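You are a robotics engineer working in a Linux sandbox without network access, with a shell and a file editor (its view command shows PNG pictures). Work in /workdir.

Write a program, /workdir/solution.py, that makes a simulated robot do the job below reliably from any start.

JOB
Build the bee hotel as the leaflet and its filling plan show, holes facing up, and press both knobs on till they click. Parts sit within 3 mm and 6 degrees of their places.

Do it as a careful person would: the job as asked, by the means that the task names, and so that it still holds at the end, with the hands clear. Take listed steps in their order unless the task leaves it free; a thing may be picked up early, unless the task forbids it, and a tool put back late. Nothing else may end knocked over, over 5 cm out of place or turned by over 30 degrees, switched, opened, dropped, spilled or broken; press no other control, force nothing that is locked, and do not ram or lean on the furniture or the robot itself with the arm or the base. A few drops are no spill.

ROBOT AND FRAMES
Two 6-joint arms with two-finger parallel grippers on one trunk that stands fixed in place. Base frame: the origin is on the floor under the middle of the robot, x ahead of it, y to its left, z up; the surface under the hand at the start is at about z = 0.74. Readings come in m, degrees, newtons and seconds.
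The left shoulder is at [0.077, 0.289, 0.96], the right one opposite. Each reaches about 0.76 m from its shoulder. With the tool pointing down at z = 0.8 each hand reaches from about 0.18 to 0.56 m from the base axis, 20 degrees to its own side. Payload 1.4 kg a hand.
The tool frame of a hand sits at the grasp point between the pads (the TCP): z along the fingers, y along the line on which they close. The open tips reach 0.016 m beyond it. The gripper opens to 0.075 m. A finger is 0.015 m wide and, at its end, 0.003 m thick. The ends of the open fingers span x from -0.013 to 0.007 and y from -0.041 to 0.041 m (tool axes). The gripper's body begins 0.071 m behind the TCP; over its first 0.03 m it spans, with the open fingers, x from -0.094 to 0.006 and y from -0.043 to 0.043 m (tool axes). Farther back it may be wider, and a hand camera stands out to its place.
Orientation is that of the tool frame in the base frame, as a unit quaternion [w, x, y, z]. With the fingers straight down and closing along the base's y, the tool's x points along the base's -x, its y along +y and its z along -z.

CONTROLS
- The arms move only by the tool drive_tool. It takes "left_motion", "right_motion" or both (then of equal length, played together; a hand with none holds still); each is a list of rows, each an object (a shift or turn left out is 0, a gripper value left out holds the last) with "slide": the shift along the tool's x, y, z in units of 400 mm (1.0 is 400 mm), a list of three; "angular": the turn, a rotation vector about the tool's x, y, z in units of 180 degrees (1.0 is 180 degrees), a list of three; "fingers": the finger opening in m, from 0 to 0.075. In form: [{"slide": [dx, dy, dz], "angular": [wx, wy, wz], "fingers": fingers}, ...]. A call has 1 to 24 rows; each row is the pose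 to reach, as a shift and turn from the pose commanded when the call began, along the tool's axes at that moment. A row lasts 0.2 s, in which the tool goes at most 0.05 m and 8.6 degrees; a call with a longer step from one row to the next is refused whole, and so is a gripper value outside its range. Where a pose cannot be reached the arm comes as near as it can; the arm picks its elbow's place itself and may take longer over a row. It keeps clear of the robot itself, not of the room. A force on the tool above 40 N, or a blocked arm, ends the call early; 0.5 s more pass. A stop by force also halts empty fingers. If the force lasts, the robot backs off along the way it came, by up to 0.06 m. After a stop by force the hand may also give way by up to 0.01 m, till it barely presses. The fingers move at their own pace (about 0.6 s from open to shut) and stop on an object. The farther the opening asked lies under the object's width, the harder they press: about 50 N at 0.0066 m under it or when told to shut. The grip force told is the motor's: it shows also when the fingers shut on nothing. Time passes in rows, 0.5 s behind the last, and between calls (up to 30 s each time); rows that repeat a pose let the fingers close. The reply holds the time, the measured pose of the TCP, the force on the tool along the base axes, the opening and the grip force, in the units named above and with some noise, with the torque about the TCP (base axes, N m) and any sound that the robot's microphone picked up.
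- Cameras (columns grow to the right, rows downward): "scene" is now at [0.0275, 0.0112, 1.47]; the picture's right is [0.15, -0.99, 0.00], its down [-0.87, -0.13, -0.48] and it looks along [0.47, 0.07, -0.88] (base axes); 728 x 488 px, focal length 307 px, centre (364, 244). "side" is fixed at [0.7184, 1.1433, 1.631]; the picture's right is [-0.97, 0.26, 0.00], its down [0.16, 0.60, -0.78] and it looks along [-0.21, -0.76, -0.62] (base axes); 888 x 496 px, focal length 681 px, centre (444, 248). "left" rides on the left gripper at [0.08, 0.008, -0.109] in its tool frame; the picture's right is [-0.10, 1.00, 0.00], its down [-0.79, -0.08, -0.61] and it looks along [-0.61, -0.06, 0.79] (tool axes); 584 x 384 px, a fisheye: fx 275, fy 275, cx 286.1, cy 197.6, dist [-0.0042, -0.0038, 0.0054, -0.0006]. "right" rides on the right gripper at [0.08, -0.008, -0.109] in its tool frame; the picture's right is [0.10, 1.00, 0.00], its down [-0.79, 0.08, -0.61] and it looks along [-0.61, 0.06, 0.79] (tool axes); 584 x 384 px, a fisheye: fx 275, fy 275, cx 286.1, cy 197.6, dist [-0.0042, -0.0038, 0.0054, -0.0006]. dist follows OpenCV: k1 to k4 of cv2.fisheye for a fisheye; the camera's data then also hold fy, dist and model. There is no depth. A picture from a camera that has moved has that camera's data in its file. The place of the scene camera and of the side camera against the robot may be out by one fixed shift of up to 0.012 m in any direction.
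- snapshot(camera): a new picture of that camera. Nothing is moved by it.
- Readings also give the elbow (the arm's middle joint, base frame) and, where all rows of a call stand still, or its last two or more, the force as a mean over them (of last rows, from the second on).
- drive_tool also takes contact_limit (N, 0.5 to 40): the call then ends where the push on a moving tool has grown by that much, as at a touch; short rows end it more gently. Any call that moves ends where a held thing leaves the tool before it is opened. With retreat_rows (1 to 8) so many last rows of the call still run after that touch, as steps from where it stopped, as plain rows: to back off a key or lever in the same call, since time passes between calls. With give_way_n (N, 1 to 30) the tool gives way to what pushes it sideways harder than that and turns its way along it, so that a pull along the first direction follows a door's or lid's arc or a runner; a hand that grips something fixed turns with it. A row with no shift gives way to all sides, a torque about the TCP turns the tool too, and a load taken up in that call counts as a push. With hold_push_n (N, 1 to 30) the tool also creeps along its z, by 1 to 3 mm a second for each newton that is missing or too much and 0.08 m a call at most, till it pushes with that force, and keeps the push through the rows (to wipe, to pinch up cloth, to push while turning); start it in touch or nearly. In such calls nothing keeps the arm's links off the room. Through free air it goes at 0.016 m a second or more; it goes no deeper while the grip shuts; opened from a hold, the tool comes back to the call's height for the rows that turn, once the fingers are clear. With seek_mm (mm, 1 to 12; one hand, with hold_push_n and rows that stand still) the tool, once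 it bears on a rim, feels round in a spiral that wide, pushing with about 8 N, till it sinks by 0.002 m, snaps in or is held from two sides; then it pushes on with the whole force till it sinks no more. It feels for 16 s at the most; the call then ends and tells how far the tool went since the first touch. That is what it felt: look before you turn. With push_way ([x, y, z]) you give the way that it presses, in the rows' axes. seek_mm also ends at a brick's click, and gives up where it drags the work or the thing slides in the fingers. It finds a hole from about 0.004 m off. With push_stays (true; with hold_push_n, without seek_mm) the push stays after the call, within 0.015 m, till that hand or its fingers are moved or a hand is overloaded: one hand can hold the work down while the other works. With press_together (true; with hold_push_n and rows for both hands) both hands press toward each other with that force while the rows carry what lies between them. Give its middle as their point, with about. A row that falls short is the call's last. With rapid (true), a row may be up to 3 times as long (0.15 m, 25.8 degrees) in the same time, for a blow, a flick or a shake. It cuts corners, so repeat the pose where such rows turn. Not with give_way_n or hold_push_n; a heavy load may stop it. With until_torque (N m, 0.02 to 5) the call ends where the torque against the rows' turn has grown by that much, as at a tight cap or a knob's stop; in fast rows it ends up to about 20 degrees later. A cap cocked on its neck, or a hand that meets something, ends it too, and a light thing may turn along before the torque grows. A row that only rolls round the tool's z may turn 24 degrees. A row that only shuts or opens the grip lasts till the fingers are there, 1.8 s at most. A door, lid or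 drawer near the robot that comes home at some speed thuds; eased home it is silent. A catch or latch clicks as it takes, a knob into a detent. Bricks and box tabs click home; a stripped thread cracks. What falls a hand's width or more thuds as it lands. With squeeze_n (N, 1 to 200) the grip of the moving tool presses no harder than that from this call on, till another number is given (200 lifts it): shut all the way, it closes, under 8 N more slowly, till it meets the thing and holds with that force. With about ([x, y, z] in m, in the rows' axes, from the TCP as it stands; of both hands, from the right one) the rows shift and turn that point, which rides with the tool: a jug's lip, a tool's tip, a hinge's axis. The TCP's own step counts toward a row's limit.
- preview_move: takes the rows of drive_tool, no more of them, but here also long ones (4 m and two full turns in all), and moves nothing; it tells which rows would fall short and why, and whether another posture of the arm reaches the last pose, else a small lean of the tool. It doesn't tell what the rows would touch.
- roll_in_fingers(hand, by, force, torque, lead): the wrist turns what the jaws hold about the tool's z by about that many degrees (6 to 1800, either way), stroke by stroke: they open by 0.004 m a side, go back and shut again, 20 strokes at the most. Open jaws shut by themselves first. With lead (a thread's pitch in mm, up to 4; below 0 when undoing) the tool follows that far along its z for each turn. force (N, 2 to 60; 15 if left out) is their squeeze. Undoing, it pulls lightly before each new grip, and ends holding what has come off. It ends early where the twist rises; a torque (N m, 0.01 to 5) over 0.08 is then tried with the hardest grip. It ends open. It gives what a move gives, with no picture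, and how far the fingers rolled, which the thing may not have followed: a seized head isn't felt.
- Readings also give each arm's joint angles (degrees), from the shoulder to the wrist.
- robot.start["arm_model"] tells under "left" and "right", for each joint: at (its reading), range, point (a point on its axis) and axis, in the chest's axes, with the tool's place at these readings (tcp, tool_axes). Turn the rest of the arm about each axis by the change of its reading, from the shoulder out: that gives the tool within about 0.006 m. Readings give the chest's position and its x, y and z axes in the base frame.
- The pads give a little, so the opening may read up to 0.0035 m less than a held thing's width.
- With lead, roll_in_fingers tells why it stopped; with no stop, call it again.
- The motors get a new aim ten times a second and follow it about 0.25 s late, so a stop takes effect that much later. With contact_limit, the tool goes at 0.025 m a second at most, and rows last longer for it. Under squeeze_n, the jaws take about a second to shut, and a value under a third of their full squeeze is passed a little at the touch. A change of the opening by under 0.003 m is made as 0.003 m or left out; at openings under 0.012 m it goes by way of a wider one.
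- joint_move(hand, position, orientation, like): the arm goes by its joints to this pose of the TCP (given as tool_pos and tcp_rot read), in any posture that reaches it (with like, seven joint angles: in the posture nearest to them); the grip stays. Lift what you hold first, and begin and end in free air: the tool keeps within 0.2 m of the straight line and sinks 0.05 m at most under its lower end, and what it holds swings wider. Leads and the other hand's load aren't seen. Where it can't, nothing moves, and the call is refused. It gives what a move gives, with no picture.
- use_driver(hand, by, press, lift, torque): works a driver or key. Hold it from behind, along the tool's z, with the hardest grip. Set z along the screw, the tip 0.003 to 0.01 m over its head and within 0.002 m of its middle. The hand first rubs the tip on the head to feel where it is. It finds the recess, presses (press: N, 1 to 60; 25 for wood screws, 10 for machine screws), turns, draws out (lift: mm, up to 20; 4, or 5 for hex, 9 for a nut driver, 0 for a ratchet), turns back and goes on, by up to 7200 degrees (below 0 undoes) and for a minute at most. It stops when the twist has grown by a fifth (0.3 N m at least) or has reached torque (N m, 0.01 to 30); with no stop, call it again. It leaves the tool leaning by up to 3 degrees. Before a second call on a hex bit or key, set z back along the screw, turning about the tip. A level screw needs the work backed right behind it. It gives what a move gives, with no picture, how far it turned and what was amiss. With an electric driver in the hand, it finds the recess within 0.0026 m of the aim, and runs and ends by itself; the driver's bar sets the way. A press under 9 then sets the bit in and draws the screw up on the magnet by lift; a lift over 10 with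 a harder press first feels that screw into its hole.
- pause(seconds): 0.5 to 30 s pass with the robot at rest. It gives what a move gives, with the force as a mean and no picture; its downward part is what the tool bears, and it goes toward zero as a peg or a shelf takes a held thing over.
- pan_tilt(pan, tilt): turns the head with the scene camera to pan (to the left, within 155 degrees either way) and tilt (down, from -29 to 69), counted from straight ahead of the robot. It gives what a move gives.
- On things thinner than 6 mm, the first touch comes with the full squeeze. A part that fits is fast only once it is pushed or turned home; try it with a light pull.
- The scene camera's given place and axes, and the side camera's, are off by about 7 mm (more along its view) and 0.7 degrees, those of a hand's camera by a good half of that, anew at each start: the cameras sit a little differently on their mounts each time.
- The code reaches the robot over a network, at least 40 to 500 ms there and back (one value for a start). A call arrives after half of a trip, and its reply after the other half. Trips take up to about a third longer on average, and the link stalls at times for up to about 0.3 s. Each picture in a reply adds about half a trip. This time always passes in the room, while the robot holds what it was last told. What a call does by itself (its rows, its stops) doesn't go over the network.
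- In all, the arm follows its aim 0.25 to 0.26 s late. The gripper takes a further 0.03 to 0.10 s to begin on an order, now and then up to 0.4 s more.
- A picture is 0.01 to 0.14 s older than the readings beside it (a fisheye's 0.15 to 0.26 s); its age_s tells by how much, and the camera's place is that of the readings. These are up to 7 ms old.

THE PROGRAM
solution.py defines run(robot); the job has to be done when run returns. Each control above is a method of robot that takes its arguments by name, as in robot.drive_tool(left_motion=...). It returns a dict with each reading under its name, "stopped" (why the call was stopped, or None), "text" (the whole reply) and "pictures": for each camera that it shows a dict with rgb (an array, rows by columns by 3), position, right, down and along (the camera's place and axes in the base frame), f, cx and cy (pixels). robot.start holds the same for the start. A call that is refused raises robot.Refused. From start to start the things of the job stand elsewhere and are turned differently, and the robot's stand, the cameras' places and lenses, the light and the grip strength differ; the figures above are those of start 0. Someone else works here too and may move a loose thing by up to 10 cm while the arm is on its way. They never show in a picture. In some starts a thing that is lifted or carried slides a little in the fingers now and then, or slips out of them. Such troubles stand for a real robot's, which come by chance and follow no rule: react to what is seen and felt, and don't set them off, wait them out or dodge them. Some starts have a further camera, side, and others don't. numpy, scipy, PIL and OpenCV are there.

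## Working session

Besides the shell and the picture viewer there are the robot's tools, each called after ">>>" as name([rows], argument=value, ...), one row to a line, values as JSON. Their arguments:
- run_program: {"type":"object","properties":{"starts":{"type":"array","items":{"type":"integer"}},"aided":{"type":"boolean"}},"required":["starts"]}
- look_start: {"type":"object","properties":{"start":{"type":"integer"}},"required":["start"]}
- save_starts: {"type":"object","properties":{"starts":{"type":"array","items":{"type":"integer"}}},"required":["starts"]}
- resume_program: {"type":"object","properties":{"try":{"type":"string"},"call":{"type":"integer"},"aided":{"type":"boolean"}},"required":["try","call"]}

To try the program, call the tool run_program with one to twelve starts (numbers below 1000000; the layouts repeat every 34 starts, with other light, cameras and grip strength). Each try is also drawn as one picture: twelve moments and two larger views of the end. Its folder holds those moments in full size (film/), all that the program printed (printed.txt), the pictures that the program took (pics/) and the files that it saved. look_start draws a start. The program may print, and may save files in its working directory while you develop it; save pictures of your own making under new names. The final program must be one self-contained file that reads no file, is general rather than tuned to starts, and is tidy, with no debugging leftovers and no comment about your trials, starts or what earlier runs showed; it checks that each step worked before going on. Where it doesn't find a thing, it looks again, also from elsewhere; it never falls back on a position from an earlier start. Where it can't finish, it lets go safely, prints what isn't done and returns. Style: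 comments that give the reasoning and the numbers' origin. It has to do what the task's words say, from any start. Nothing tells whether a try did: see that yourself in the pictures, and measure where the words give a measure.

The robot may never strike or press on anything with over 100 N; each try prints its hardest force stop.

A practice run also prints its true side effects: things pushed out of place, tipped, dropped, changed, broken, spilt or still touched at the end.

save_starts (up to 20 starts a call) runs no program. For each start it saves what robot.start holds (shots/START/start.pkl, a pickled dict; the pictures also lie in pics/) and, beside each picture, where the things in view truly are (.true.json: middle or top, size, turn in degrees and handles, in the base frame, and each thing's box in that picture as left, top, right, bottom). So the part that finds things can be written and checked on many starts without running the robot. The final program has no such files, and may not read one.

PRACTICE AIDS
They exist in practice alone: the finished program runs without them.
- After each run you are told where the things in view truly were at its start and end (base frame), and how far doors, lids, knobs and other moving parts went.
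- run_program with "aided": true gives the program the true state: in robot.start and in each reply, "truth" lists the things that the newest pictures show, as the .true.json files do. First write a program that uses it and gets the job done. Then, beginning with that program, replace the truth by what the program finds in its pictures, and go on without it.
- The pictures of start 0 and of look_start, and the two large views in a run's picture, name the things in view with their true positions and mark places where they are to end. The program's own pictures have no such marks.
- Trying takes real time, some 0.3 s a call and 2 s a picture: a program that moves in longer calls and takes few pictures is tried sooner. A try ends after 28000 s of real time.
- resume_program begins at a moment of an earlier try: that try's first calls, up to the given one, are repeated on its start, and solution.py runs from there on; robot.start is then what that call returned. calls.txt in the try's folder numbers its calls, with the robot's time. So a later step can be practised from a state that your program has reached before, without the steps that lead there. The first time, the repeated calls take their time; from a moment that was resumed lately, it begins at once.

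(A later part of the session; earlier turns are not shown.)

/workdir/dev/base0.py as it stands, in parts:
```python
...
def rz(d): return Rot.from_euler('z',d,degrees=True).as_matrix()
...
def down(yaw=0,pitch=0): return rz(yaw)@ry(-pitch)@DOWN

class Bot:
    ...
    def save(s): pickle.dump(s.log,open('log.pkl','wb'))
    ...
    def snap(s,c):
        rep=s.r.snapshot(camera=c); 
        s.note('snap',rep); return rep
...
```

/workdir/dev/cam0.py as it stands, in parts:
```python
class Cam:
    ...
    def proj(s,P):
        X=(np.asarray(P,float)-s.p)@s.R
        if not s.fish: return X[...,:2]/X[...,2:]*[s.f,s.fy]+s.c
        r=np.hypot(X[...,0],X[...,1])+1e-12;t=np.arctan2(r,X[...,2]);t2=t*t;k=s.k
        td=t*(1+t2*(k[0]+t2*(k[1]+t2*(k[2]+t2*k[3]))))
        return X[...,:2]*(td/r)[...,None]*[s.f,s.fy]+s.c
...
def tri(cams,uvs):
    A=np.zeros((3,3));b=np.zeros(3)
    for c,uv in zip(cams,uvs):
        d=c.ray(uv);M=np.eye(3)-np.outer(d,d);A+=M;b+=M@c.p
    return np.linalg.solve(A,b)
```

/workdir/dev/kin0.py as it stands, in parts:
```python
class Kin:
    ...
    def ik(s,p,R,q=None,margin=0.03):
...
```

>>> run_program(starts=[16])

```text
start 16: the program ran to its end; ended at 44 s after 28 calls; force stops 0; side effects: none; picture: runs/005_start16/film.png
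truly, at the start (base frame, m): long divider middle [0.306, -0.29, 0.776], turned -90.0 degrees; short divider middle [0.392, -0.29, 0.776], turned -90.0 degrees; long divider middle [0.349, -0.29, 0.776], turned -90.0 degrees; short divider middle [0.435, -0.29, 0.776], turned -90.0 degrees; drilled block middle [0.622, -0.444, 0.782], turned -38.0 degrees; clay block middle [0.553, 0.167, 0.782], turned -176.0 degrees; drilled block middle [0.402, -0.427, 0.782], turned -66.0 degrees; reed bundle middle [0.614, -0.36, 0.782], turned -151.0 degrees; drilled log middle [0.428, -0.157, 0.783], turned 75.0 degrees; reed bundle middle [0.503, -0.221, 0.782], turned 16.0 degrees; drilled log middle [0.517, 0.361, 0.783], turned -175.0 degrees; reed bundle middle [0.623, -0.24, 0.782], turned -134.0 degrees; drilled block middle [0.632, 0.31, 0.782], turned -115.0 degrees; bird guard middle [0.353, 0.31, 0.754], turned -86.0 degrees; red knob middle [0.56, 0.439, 0.751], turned -99.0 degrees; red knob middle [0.418, 0.514, 0.751], turned 160.0 degrees
truly, at the end (base frame, m): long divider middle [0.306, -0.29, 0.776], turned -90.0 degrees; short divider middle [0.392, -0.29, 0.776], turned -90.0 degrees; long divider middle [0.349, -0.29, 0.776], turned -90.0 degrees; short divider middle [0.435, -0.29, 0.776], turned -90.0 degrees; drilled block middle [0.622, -0.444, 0.782], turned -38.0 degrees; clay block middle [0.553, 0.167, 0.782], turned -176.0 degrees; drilled block middle [0.402, -0.427, 0.782], turned -66.0 degrees; reed bundle middle [0.614, -0.36, 0.782], turned -151.0 degrees; drilled log middle [0.428, -0.157, 0.783], turned 75.0 degrees; reed bundle middle [0.503, -0.221, 0.782], turned 16.0 degrees; drilled log middle [0.517, 0.361, 0.783], turned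 -175.0 degrees; reed bundle middle [0.623, -0.24, 0.782], turned -134.0 degrees; drilled block middle [0.632, 0.31, 0.782], turned -115.0 degrees; bird guard middle [0.353, 0.31, 0.754], turned -86.0 degrees; red knob middle [0.56, 0.439, 0.751], turned -99.0 degrees; red knob middle [0.418, 0.514, 0.751], turned 160.0 degrees
8, 89.0, -0.4]
left t 7.8 cmd [0.711 0.055 0.975] err mm [ -2.3  -0.8 -15. ] rot [ 0.56  1.53 -0.49] F [8.5, -4.0, -0.1] w 0.075 q [22.6, 66.2, 0.0, 26.0, 27.8, 98.9, 4.9]
left t 9.7 cmd [0.726 0.055 0.9  ] err mm [-2.3 -5.1 21. ] rot [-0.68 -1.28 -0.25] F [-1.2, -0.2, 2.7] w 0.075 q [22.4, 67.3, 0.0, 34.9, 14.7, 98.9, 4.9]
left t 11.8 cmd [0.726 0.16  0.9  ] err mm [-0.1  0.7 -9. ] rot [0.03 1.14 0.56] F [9.5, -2.9, -0.1] w 0.075 q [11.9, 58.4, 0.0, 57.2, 3.5, 90.3, 0.3]
left t 14.4 cmd [0.64 0.1  0.95] err mm [ 1.4 -1.4  7. ] rot [-0.65 -1.03 -0.29] F [-7.4, 3.1, -0.7] w 0.075 q [19.9, 60.9, 0.0, 24.8, 53.3, 94.7, 6.0]
left t 16.1 cmd [0.665 0.1   0.875] err mm [-2.5 -1.1  9.4] rot [-0.36 -0.66  0.05] F [-7.5, 2.3, -0.6] w 0.075 q [19.3, 66.3, 0.0, 30.8, 42.4, 94.6, 5.7]
left t 19.0 cmd [0.5  0.25 1.03] err mm [ 3.6 -1.3 -1.8] rot [ 0.09 -0.1   0.3 ] F [4.9, -1.2, 1.5] w 0.075 q [5.8, 4.0, 0.0, 101.4, 24.6, 87.1, -2.6]
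left t 21.7 cmd [0.3 0.4 1. ] err mm [ 2.1 -2.6  1.9] rot [-0.23 -0.92 -0.23] F [-2.2, -1.1, -0.5] w 0.075 q [-19.0, 6.0, 0.0, 93.2, 80.1, 89.5, -19.2]
right t 24.7 cmd [ 0.5  -0.25  1.03] err mm [-1.5 -1.1  2.7] rot [-0.06 -0.15  0.47] F [1.7, -1.7, 3.3] w 0.075 q [5.2, 2.8, 0.0, 101.7, 25.5, 86.0, -3.4]
right t 27.3 cmd [ 0.746 -0.16   0.975] err mm [ 1.3 -1.7 -0.8] rot [-0.04 -0.43  0.41] F [2.0, -0.5, 0.0] w 0.075 q [11.1, 67.9, 0.0, 20.9, 28.8, 88.8, -0.7]
right t 29.7 cmd [ 0.711 -0.055  0.975] err mm [ -2.5   2.4 -12.5] rot [-0.49  1.03  0.89] F [2.8, 0.6, -1.3] w 0.075 q [22.6, 65.3, 0.0, 27.5, 26.7, 98.6, 4.5]
right t 31.6 cmd [ 0.726 -0.055  0.9  ] err mm [-1.7  4.2 19.4] rot [ 0.55 -1.71  0.55] F [-0.3, -0.5, 2.1] w 0.075 q [22.3, 67.0, 0.0, 36.3, 13.3, 98.6, 4.5]
right t 33.7 cmd [ 0.726 -0.16   0.9  ] err mm [-0.9 -2.4 -6.9] rot [-0.06  0.88 -0.47] F [9.1, 2.6, -0.2] w 0.075 q [11.7, 57.7, 0.0, 58.2, 2.9, 90.0, 0.1]
right t 36.1 cmd [ 0.64 -0.1   0.95] err mm [ 1.2  0.1 10.7] rot [ 0.62 -1.29  0.76] F [-3.7, -1.8, -1.1] w 0.075 q [19.8, 61.0, 0.0, 23.8, 54.0, 94.5, 5.5]
right t 37.7 cmd [ 0.665 -0.1    0.875] err mm [-2.   4.4  7.7] rot [ 0.29 -0.45  0.43] F [-6.6, -2.0, 0.5] w 0.075 q [19.5, 68.3, 0.0, 27.1, 44.3, 94.5, 5.5]
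right t 40.6 cmd [ 0.5  -0.25  1.03] err mm [3.7 1.2 1.9] rot [-0.12 -0.26 -0.19] F [3.9, 1.9, 1.2] w 0.075 q [5.8, 3.9, 0.0, 100.8, 25.1, 87.0, -2.7]
right t 43.4 cmd [ 0.3 -0.4  1. ] err mm [ 1.5  2.1 -0.1] rot [ 0.34 -0.57 -0.23] F [-2.7, 1.3, -1.5] w 0.075 q [-19.2, 6.2, 0.0, 93.4, 80.0, 89.6, -19.0]
```

```bash
cd /workdir; cat > tmp/t.py <<'E'
exec(open('dev/base0.py').read());exec(open('dev/cam0.py').read())
L=[e for e in pickle.load(open('runs/005_start16/log.pkl','rb')) if e['tag']=='snap']
cams=[Cam(list(e['pics'].values())[0]) for e in L]
def patch(c,y,z,w=0.125,n=440):
    u=np.linspace(w/2,-w/2,n); Y,S=np.meshgrid(y+u,u); Z=z+S*0.857
    P=np.stack([0.68+0.6*(Z-0.74),Y,Z],-1); uv=c.proj(P).astype(np.float32)
    return cv2.remap(c.rgb,uv[...,0],uv[...,1],cv2.INTER_CUBIC)[...,::-1]
r1=[patch(cams[i],y,0.945) for i,y in((0,0.16),(1,0.055),(6,-0.05),(5,-0.15))]
r2=[patch(cams[i],y,0.87) for i,y in((3,0.16),(2,0.055),(7,-0.05),(8,-0.15))]
r3=[patch(cams[4],0.11,0.795),patch(cams[9],-0.1,0.795),r1[0]*0,r1[0]*0]
im=np.vstack([np.hstack(r) for r in(r1,r2,r3)])
cv2.imwrite('tmp/a.png',np.clip(im*1.4,0,255))
E
python3 tmp/t.py
```

```text
[ WARN:0@0.625] global loadsave.cpp:1063 imwrite_ Unsupported depth image for selected encoder is fallbacked to CV_8U.
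```

View /workdir/tmp/a.png

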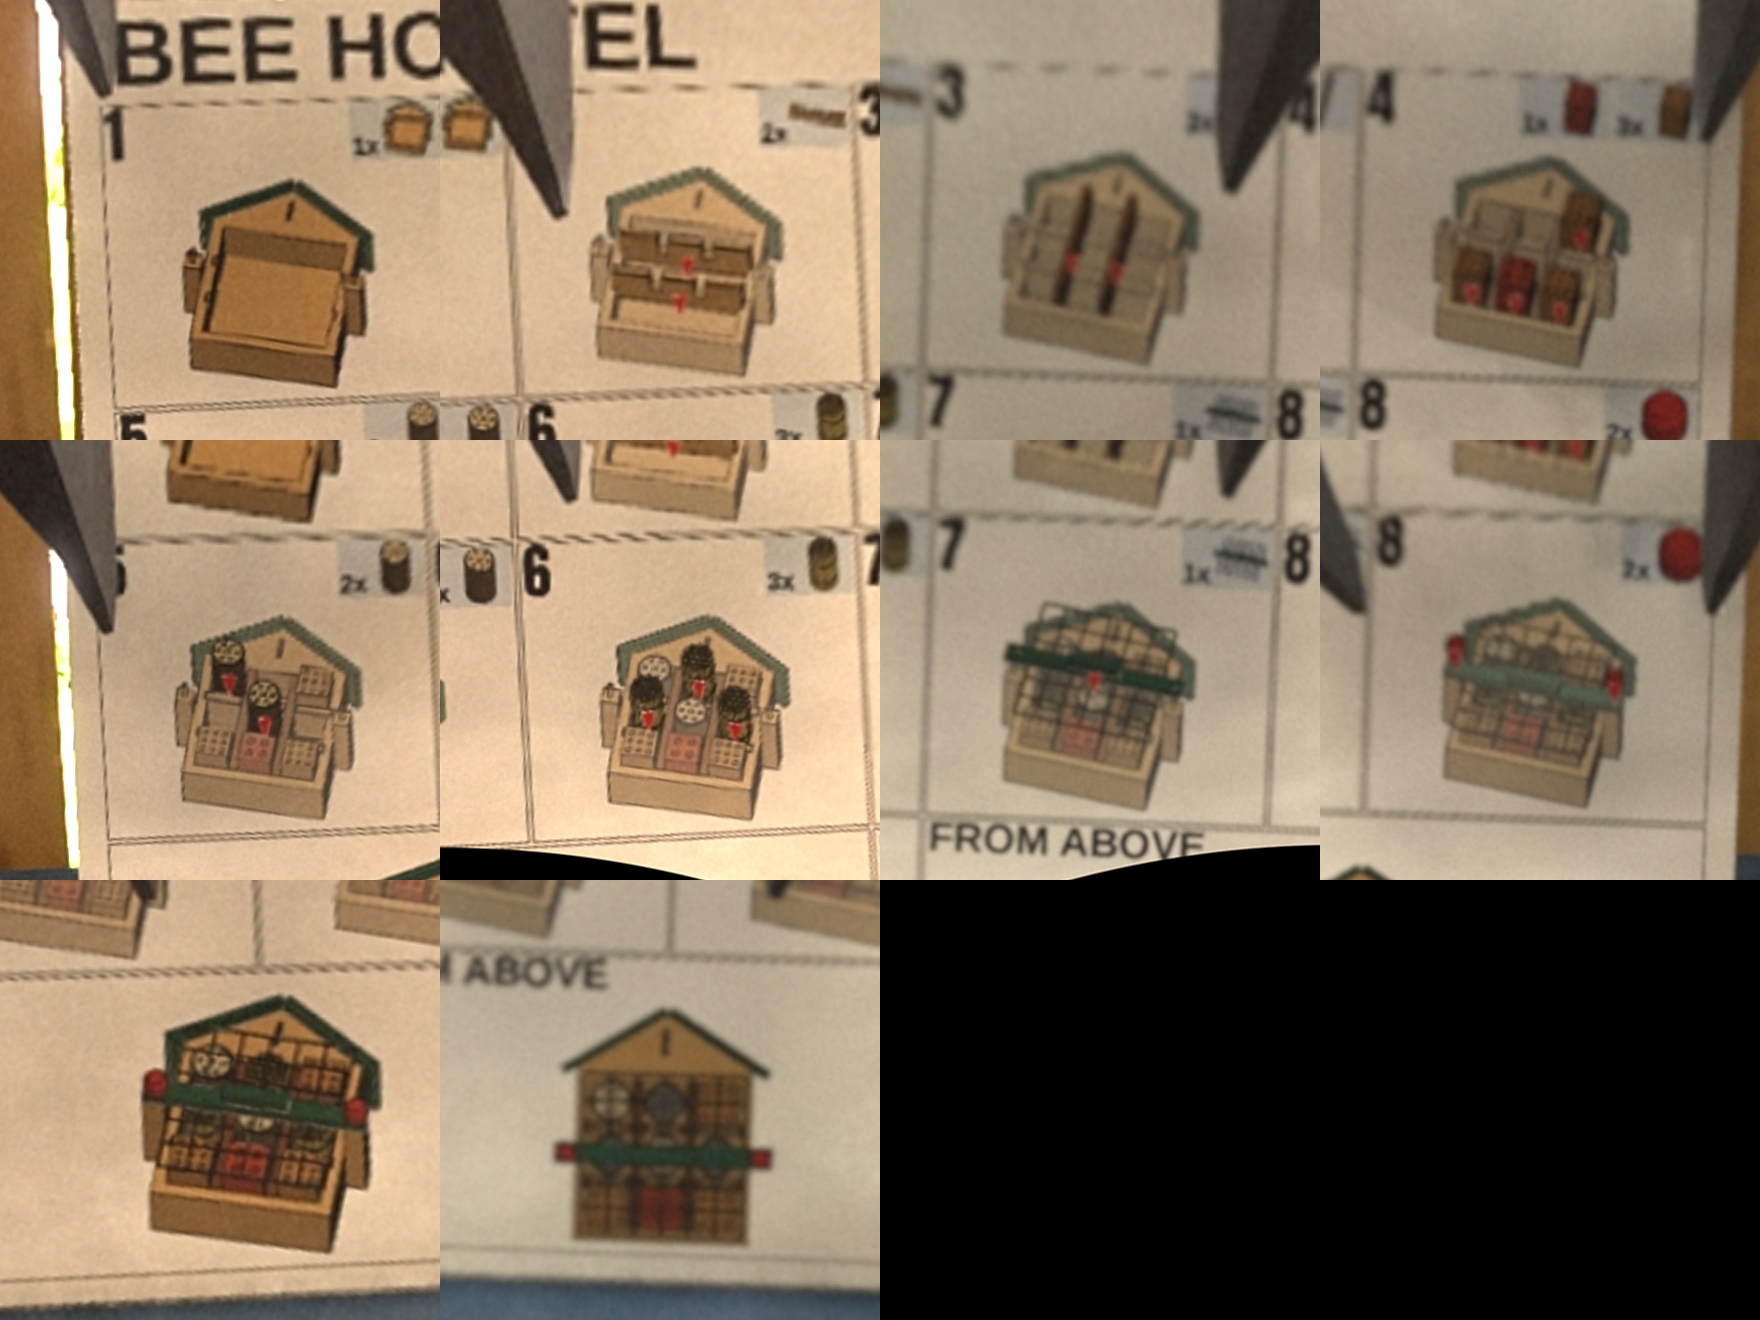

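```bash
cd /workdir
cat dev/base0.py dev/kin0.py dev/cam0.py > solution.py; cat >> solution.py <<'E'

def run(robot):
    b=Bot(robot)
    K={h:Kin(robot.start['arm_model'][h]) for h in('left','right')}
    def go(h,p,R,**kw):
        q=np.radians(np.array(b.last[h+'_joint angles'])[[0,1,3,4,5,6]])
        p=np.array(p,float)
        if K[h].ik(p,R,q) is None: print('unreachable',h,p); return
        b.go(h,p,R,hold=2,**kw)
        b.snap(h)
    try:
        h='left'
        go(h,[0.40,0.31,0.90],down(0,-10))
        go(h,[0.40,0.31,0.83],down(0,0))
        go(h,[0.35,0.36,0.83],down(70,0))
        go(h,[0.40,0.50,0.83],down(30,0))
        go(h,[0.42,0.515,0.785],down(30,10))
        go(h,[0.40,0.25,0.95],down(0,0))
        go(h,[0.42,0.10,0.93],down(0,0))
        go(h,[0.44,0.05,0.88],down(0,5))
        go(h,[0.50,0.02,0.88],down(-20,25))
        go(h,[0.45,-0.04,0.88],down(-60,20))
        go(h,[0.45,-0.02,0.88],down(-90,25))
        go(h,[0.36,0.03,0.88],down(-120,10))
        go(h,[0.46,0.12,0.88],down(50,10))
        go(h,[0.40,0.10,0.88],down(30,10))
        go(h,[0.40,0.05,0.88],down(0,30))
        b.go(h,[0.3,0.4,1.0],down(0,0))
        h='right'
        go(h,[0.36,-0.29,0.93],down(0,0))
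        go(h,[0.33,-0.29,0.87],down(0,10))
        go(h,[0.42,-0.29,0.87],down(0,-5))
        go(h,[0.37,-0.27,0.88],down(60,0))
        go(h,[0.37,-0.27,0.88],down(90,0))
        go(h,[0.37,-0.31,0.88],down(-90,0))
        go(h,[0.40,-0.29,0.88],down(-110,0))
        go(h,[0.42,-0.16,0.88],down(20,0))
        go(h,[0.45,-0.03,0.88],down(30,20))
        go(h,[0.45,0.03,0.88],down(80,25))
        go(h,[0.50,-0.22,0.88],down(0,10))
        b.snap('scene')
    finally:
        b.save()
E
```

```text
(no output)
```

>>> run_program(starts=[16])

```text
start 16: the program ran to its end; ended at 83 s after 56 calls; force stops 0; side effects: none; picture: runs/006_start16/film.png
truly, at the start (base frame, m): long divider middle [0.306, -0.29, 0.776], turned -90.0 degrees; short divider middle [0.392, -0.29, 0.776], turned -90.0 degrees; long divider middle [0.349, -0.29, 0.776], turned -90.0 degrees; short divider middle [0.435, -0.29, 0.776], turned -90.0 degrees; drilled block middle [0.622, -0.444, 0.782], turned -38.0 degrees; clay block middle [0.553, 0.167, 0.782], turned -176.0 degrees; drilled block middle [0.402, -0.427, 0.782], turned -66.0 degrees; reed bundle middle [0.614, -0.36, 0.782], turned -151.0 degrees; drilled log middle [0.428, -0.157, 0.783], turned 75.0 degrees; reed bundle middle [0.503, -0.221, 0.782], turned 16.0 degrees; drilled log middle [0.517, 0.361, 0.783], turned -175.0 degrees; reed bundle middle [0.623, -0.24, 0.782], turned -134.0 degrees; drilled block middle [0.632, 0.31, 0.782], turned -115.0 degrees; bird guard middle [0.353, 0.31, 0.754], turned -86.0 degrees; red knob middle [0.56, 0.439, 0.751], turned -99.0 degrees; red knob middle [0.418, 0.514, 0.751], turned 160.0 degrees
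truly, at the end (base frame, m): long divider middle [0.306, -0.29, 0.776], turned -90.0 degrees; short divider middle [0.392, -0.29, 0.776], turned -90.0 degrees; long divider middle [0.349, -0.29, 0.776], turned -90.0 degrees; short divider middle [0.435, -0.29, 0.776], turned -90.0 degrees; drilled block middle [0.622, -0.444, 0.782], turned -38.0 degrees; clay block middle [0.553, 0.167, 0.782], turned -176.0 degrees; drilled block middle [0.402, -0.427, 0.782], turned -66.0 degrees; reed bundle middle [0.614, -0.36, 0.782], turned -151.0 degrees; drilled log middle [0.428, -0.157, 0.783], turned 75.0 degrees; reed bundle middle [0.503, -0.221, 0.782], turned 16.0 degrees; drilled log middle [0.517, 0.361, 0.783], turned -175.0 degrees; reed bundle middle [0.623, -0.24, 0.782], turned -134.0 degrees; drilled block middle [0.632, 0.31, 0.782], turned -115.0 degrees; bird guard middle [0.353, 0.31, 0.754], turned -86.0 degrees; red knob middle [0.56, 0.439, 0.751], turned -99.0 degrees; red knob middle [0.418, 0.514, 0.751], turned 160.0 degrees
```

```bash
cd /workdir; cat > dev/mont.py <<'E'
import sys,cv2,numpy as np,glob
def mont(ims,cols,out,scale=1,gain=1.0):
    ims=[cv2.resize(i,None,fx=scale,fy=scale,interpolation=cv2.INTER_CUBIC if scale>1 else cv2.INTER_AREA) if scale!=1 else i for i in ims]
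    H=max(i.shape[0] for i in ims);W=max(i.shape[1] for i in ims)
    im=np.zeros((H*((len(ims)+cols-1)//cols),W*cols,3),np.uint8)
    for k,i in enumerate(ims): im[k//cols*H:k//cols*H+i.shape[0],k%cols*W:k%cols*W+i.shape[1]]=i
    cv2.imwrite(out,np.clip(im*gain,0,255).astype(np.uint8))
if __name__=='__main__':
    run=glob.glob(f'runs/{sys.argv[1]}*')[0]; ns=eval(sys.argv[2]); cols=int(sys.argv[3]); sc=float(sys.argv[4]) if len(sys.argv)>4 else 1
    ims=[]
    for n in ns:
        for f in sorted(glob.glob(f'{run}/pics/{n:03d}_*.png')):
            i=cv2.imread(f)
            if 'left' in f or 'right' in f: i=i[::-1,::-1].copy()
            i=np.clip(255*(i/255)**0.75,0,255).astype(np.uint8)
            cv2.putText(i,str(n),(2,16),0,0.55,(0,255,255),1); ims.append(i)
    mont(ims,cols,'tmp/a.png',sc)
E
ls runs/006*/pics/*.png | sed 's/.*\///' | tr '\n' ' '; python3 dev/mont.py 006 "[14,16,18,20,22,24,26,28,30]" 3
```

```text
000_left.png 000_right.png 000_scene.png 000_side.png 002_left.png 004_left.png 007_left.png 009_left.png 011_left.png 014_left.png 016_left.png 018_left.png 021_left.png 023_left.png 026_left.png 028_left.png 032_left.png 034_left.png 037_left.png 041_right.png 043_right.png 045_right.png 048_right.png 050_right.png 054_right.png 056_right.png 059_right.png 061_right.png 064_right.png 066_right.png 067_scene.png 
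```

View /workdir/tmp/a.png

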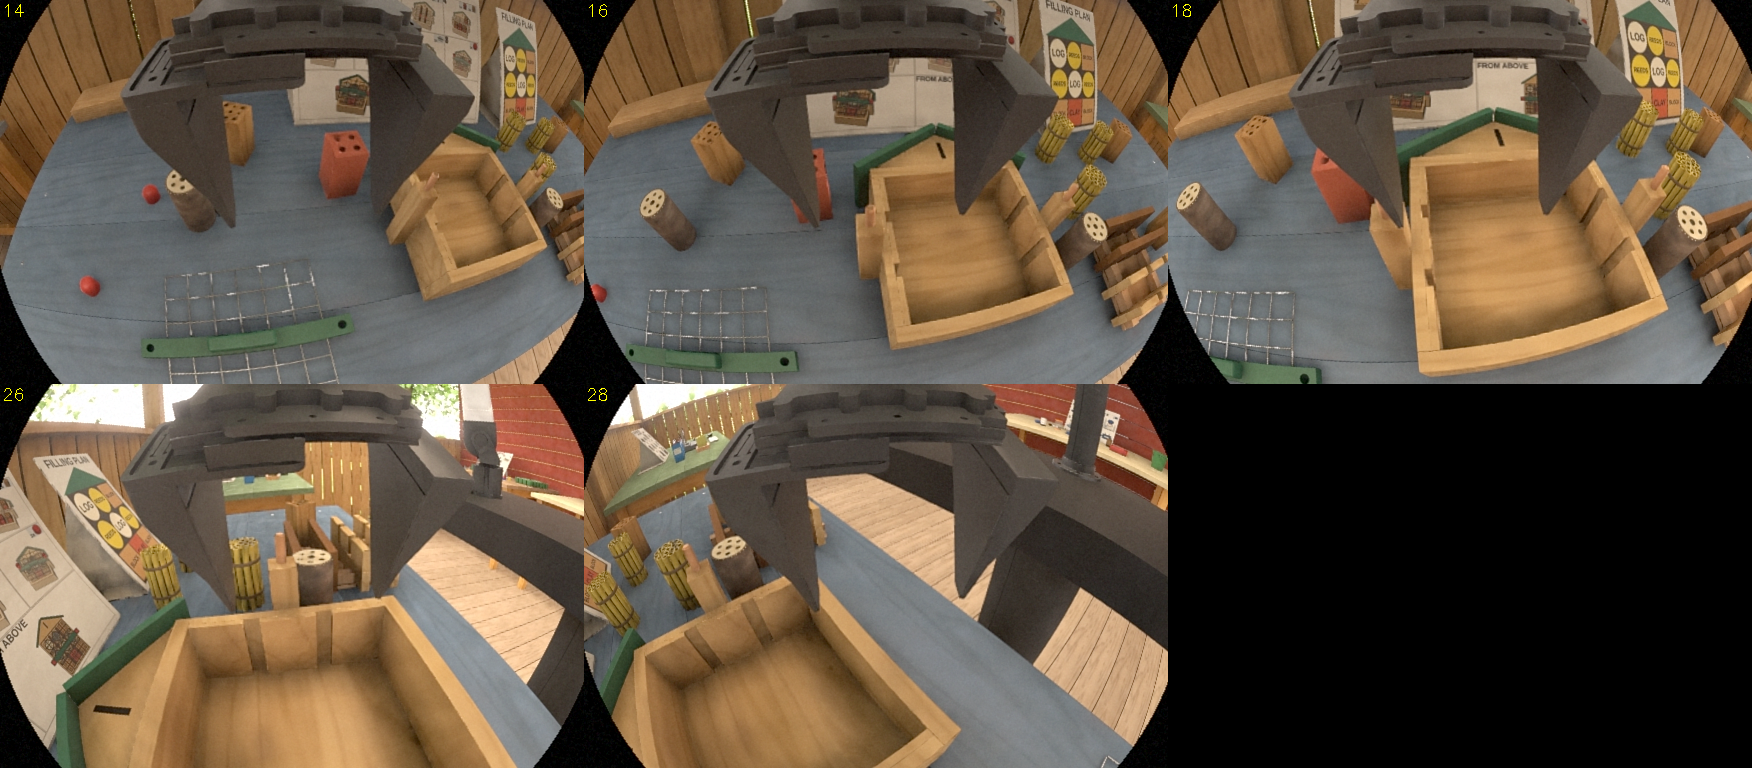

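View /workdir/runs/006_start16/film.png

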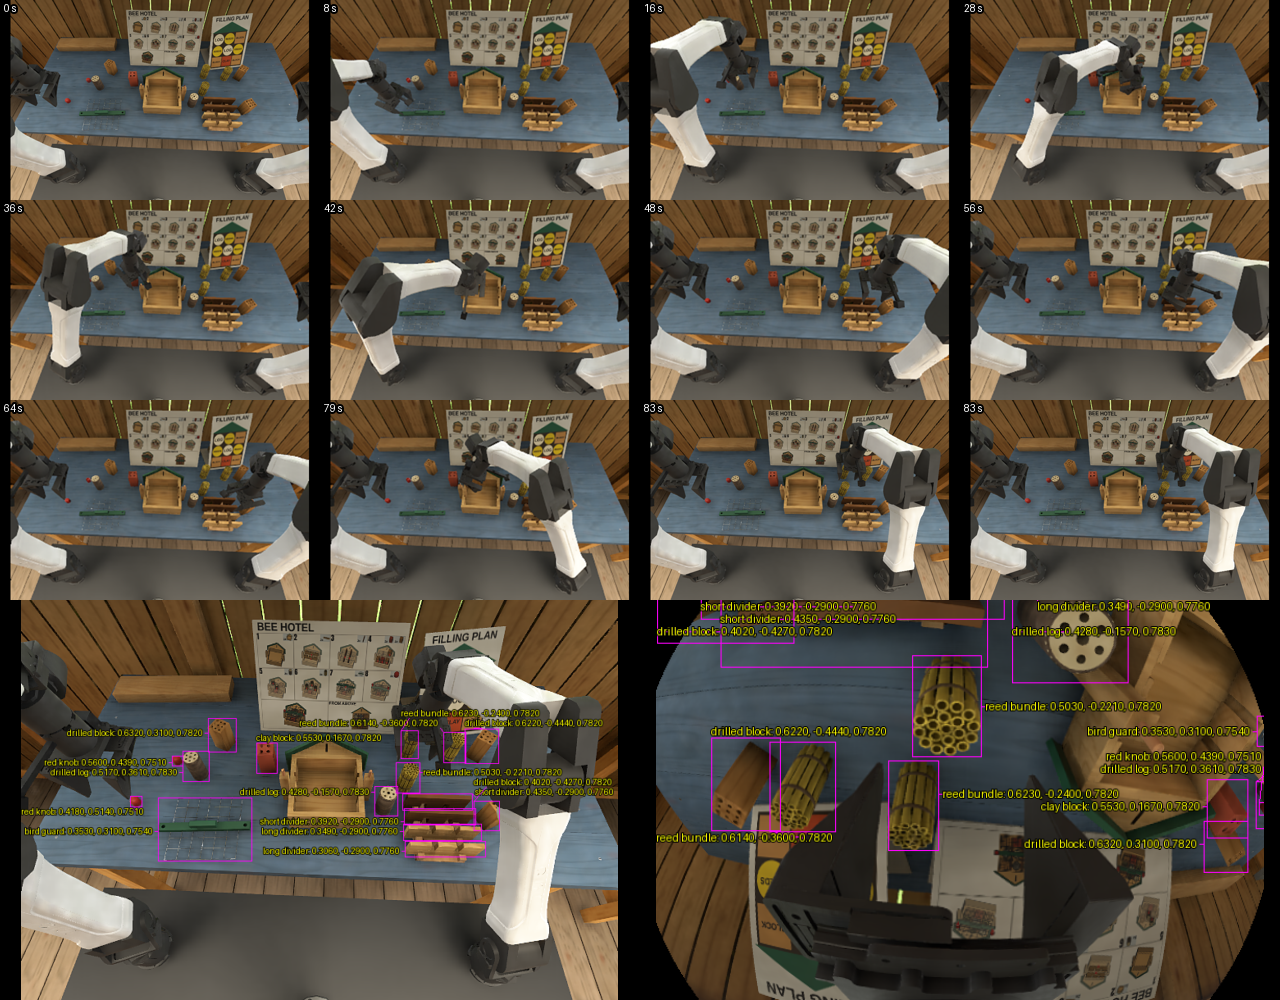

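```bash
cd /workdir; python3 dev/mont.py 006 "[41,43,45,48,50,56,4,7,11]" 3; cp tmp/a.png tmp/b.png;  python3 dev/mont.py 006 "[21,23,32,34]" 2 1.5
```

```text
(no output)
```

View /workdir/tmp/b.png

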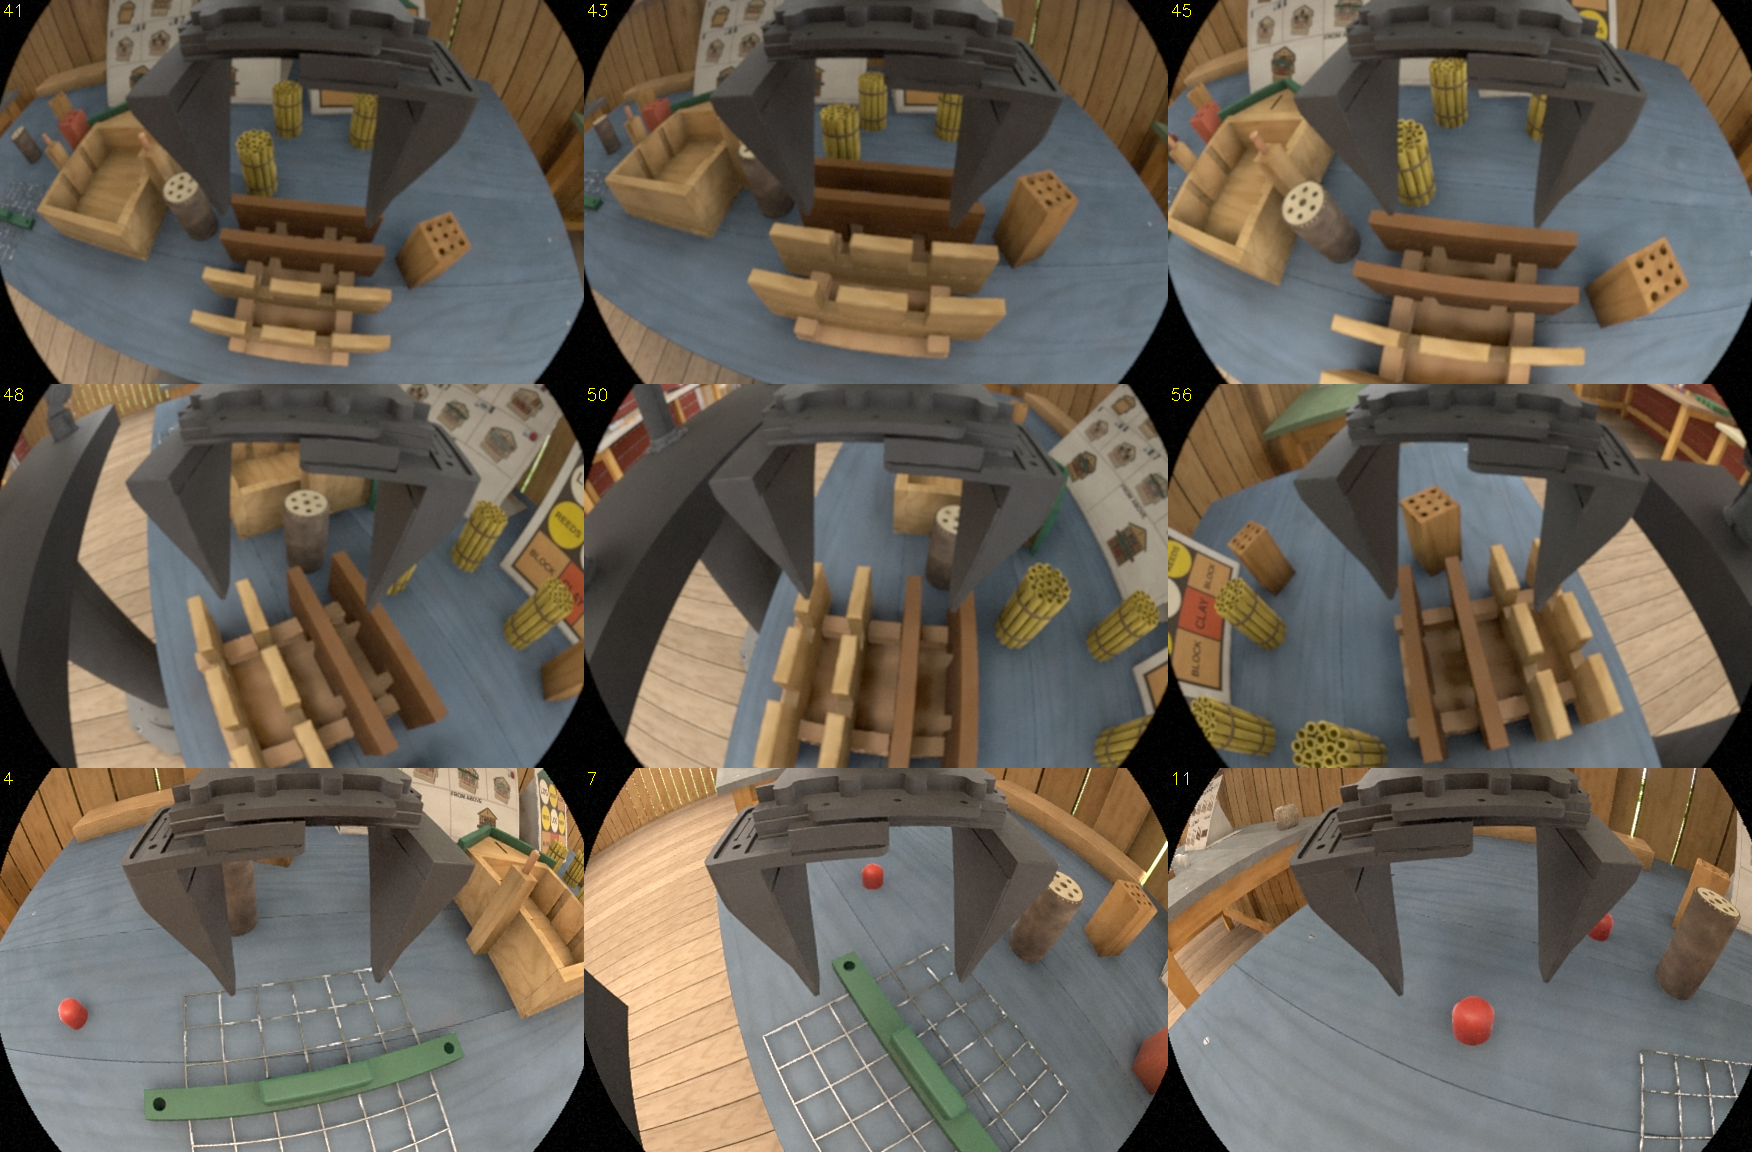

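View /workdir/tmp/a.png

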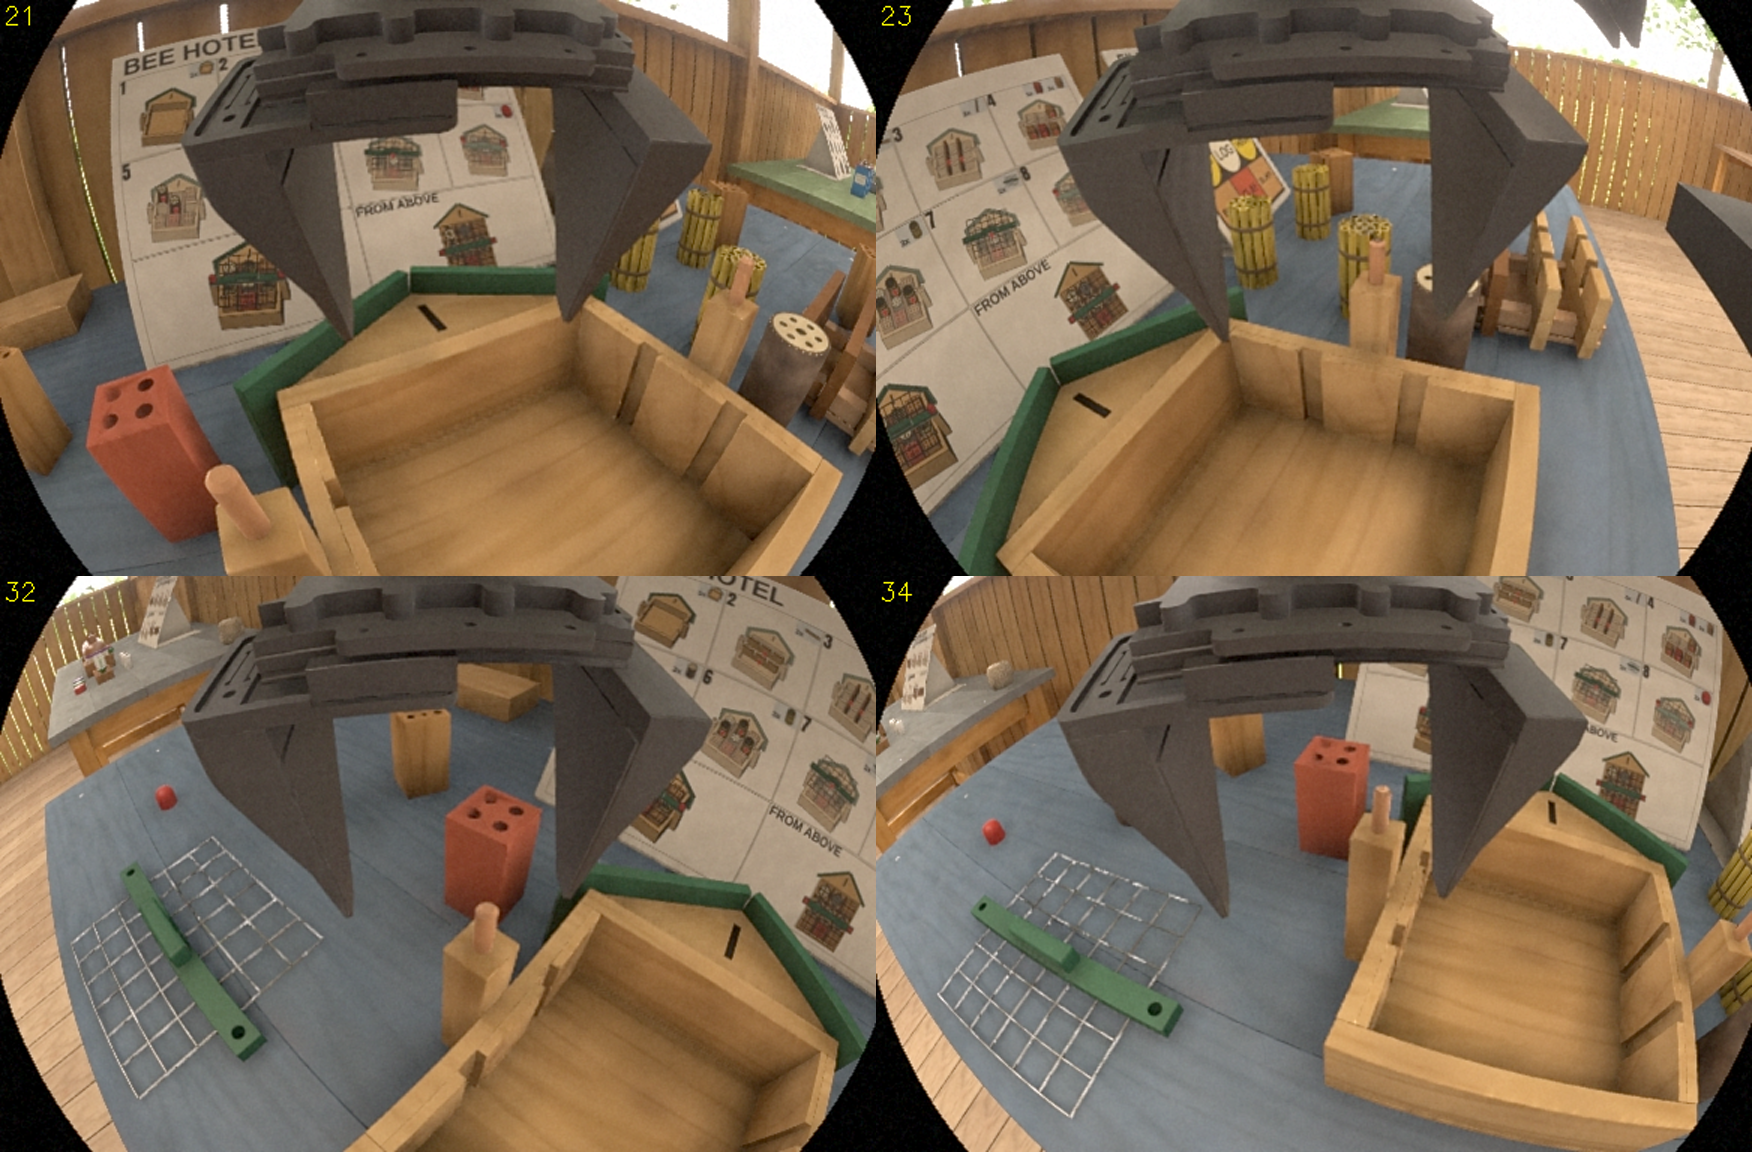

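```bash
cd /workdir; cat > dev/zoom.py <<'E'
import cv2,numpy as np
def zoom(rgb,x0,y0,x1,y1,s,pts=(),grid=20,flip=False):
    im=cv2.resize(np.ascontiguousarray(rgb[y0:y1,x0:x1,::-1]),None,fx=s,fy=s,interpolation=cv2.INTER_CUBIC)
    im=np.clip(255*(im/255)**0.8,0,255).astype(np.uint8)
    for P,col in pts:
        for u,v in P:
            if np.isfinite(u+v) and abs(u)+abs(v)<3000: cv2.circle(im,(int(((u-x0+.5)*s-.5)*8),int(((v-y0+.5)*s-.5)*8)),7,col,-1,cv2.LINE_AA,3)
    if flip: return im[::-1,::-1].copy()
    if grid:
        for x in range(-(-x0//grid)*grid,x1,grid):
            X=int((x-x0+.5)*s);cv2.line(im,(X,0),(X,8),(0,255,255));cv2.putText(im,str(x),(X-12,20),0,.4,(0,255,255))
        for y in range(-(-y0//grid)*grid,y1,grid):
            Y=int((y-y0+.5)*s);cv2.line(im,(0,Y),(8,Y),(0,255,255));cv2.putText(im,str(y),(10,Y+4),0,.4,(0,255,255))
    return im
E
cat > tmp/t.py <<'E'
exec(open('dev/base0.py').read());exec(open('dev/cam0.py').read());exec(open('dev/zoom.py').read())
d=pickle.load(open('shots/16/start.pkl','rb'))
a=zoom(d['pictures']['scene']['rgb'],300,155,440,285,5);b=zoom(d['pictures']['side']['rgb'],375,150,515,280,5)
cv2.imwrite('tmp/a.png',np.hstack([a,b]))
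E
python3 tmp/t.py
```

```text
(no output)
```

View /workdir/tmp/a.png

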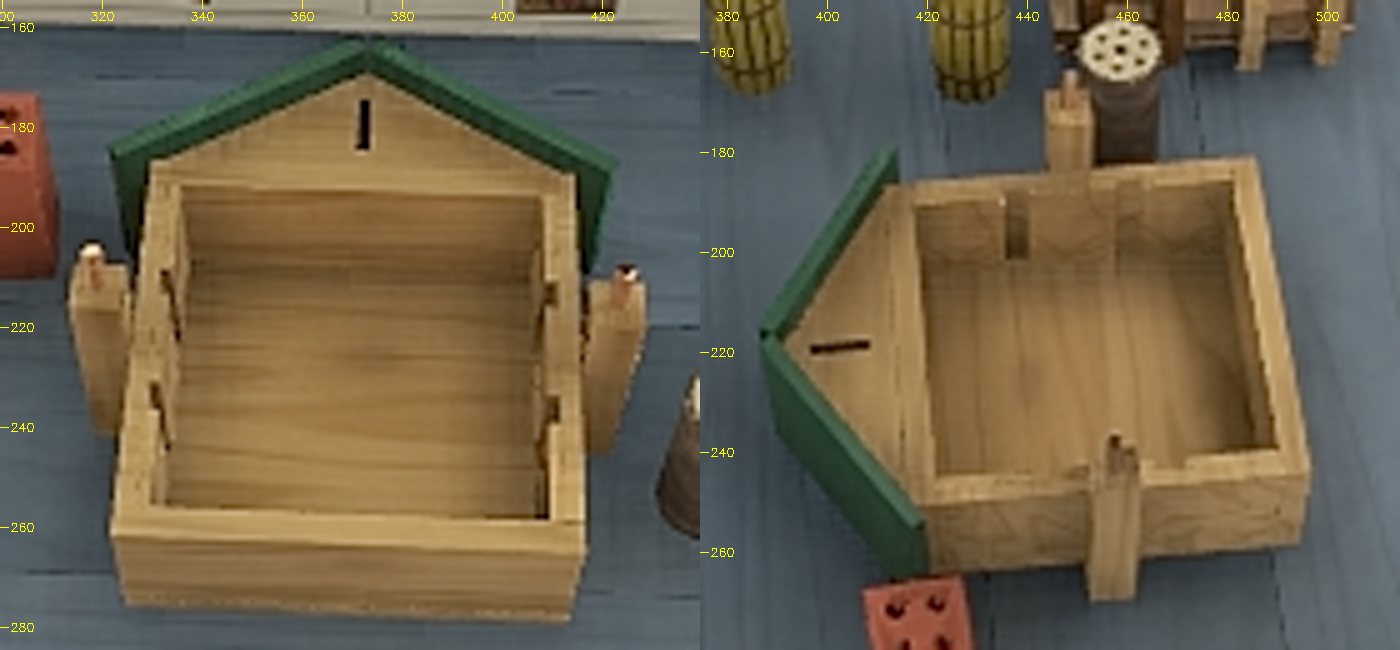

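```bash
cd /workdir; cat > tmp/t.py <<'E'
exec(open('dev/base0.py').read());exec(open('dev/cam0.py').read())
d=pickle.load(open('shots/16/start.pkl','rb'))
a=Cam(d['pictures']['scene']);b=Cam(d['pictures']['side'])
A=lambda x,y:(300+x/5-.5,155+y/5-.5);B=lambda x,y:(375+(x-700)/5-.5,150+y/5-.5)
pts={'onl':((110,533),(1310,473)),'onr':((585,548),(1255,158)),'inl':((150,507),(1278,447)),'inr':((549,519),(1235,181)),'ifl':((178,182),(934,476)),'ifr':((543,195),(916,206)),
'ofl':((150,162),(912,508)),'ofr':((575,175),(892,184)),'bnl':((126,605),(1300,542)),'apex':((366,73),(783,343)),'roofl':((108,150),(913,528)),'roofl2':((118,162),(925,520)),'roofapex':((368,38),(761,335)),'slot0':((364,100),(811,349)),'slot1':((363,149),(871,345)),'pegl':((91,250),(1115,440)),'pegr':((626,270),(1071,75)),'postlo':((70,305),(1140,478)),'postlo2':((72,262),(1091,483)),'floor':((537,278),(922,268))}
P={k:tri([a,b],[A(*u),B(*v)]) for k,(u,v) in pts.items()}
c=np.mean([P[k] for k in('inl','inr','ifl','ifr')],0);e=P['ifl']+P['ifr']-P['inl']-P['inr'];yaw=np.degrees(np.arctan2(e[1],e[0]));c[2]=P['bnl'][2];print(c,yaw)
for k,p in P.items(): print(k,((p-c)@rz(yaw)*1000).round(1))
E
python3 tmp/t.py
```

```text
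[0.45489844 0.00796965 0.75818513] 0.36596067634630336
onl [-92.   92.9  64.2]
onr [-92.9 -91.6  68.3]
inl [-79.6  78.   64.4]
inr [-80.8 -78.   68.2]
ifl [81.3 79.1 64.8]
ifr [ 79.2 -79.1  65.9]
ofl [93.1 93.1 62.2]
ofr [ 90.1 -93.3  66.9]
bnl [-93.1  92.7   0. ]
apex [147.4  -1.6  64.9]
roofl [ 92.6 110.   71.3]
roofl2 [ 87.1 105.4  70. ]
roofapex [157.7  -1.2  75.2]
slot0 [134.9  -0.7  60.3]
slot1 [106.3  -0.7  60.3]
pegl [  1.6 103.3 122.3]
pegr [  -0.9 -103.8  125.4]
postlo [ -9.8 112.1 101.8]
postlo2 [ 11.7 113.1 101.6]
floor [ 77.7 -83.2   7.5]
```

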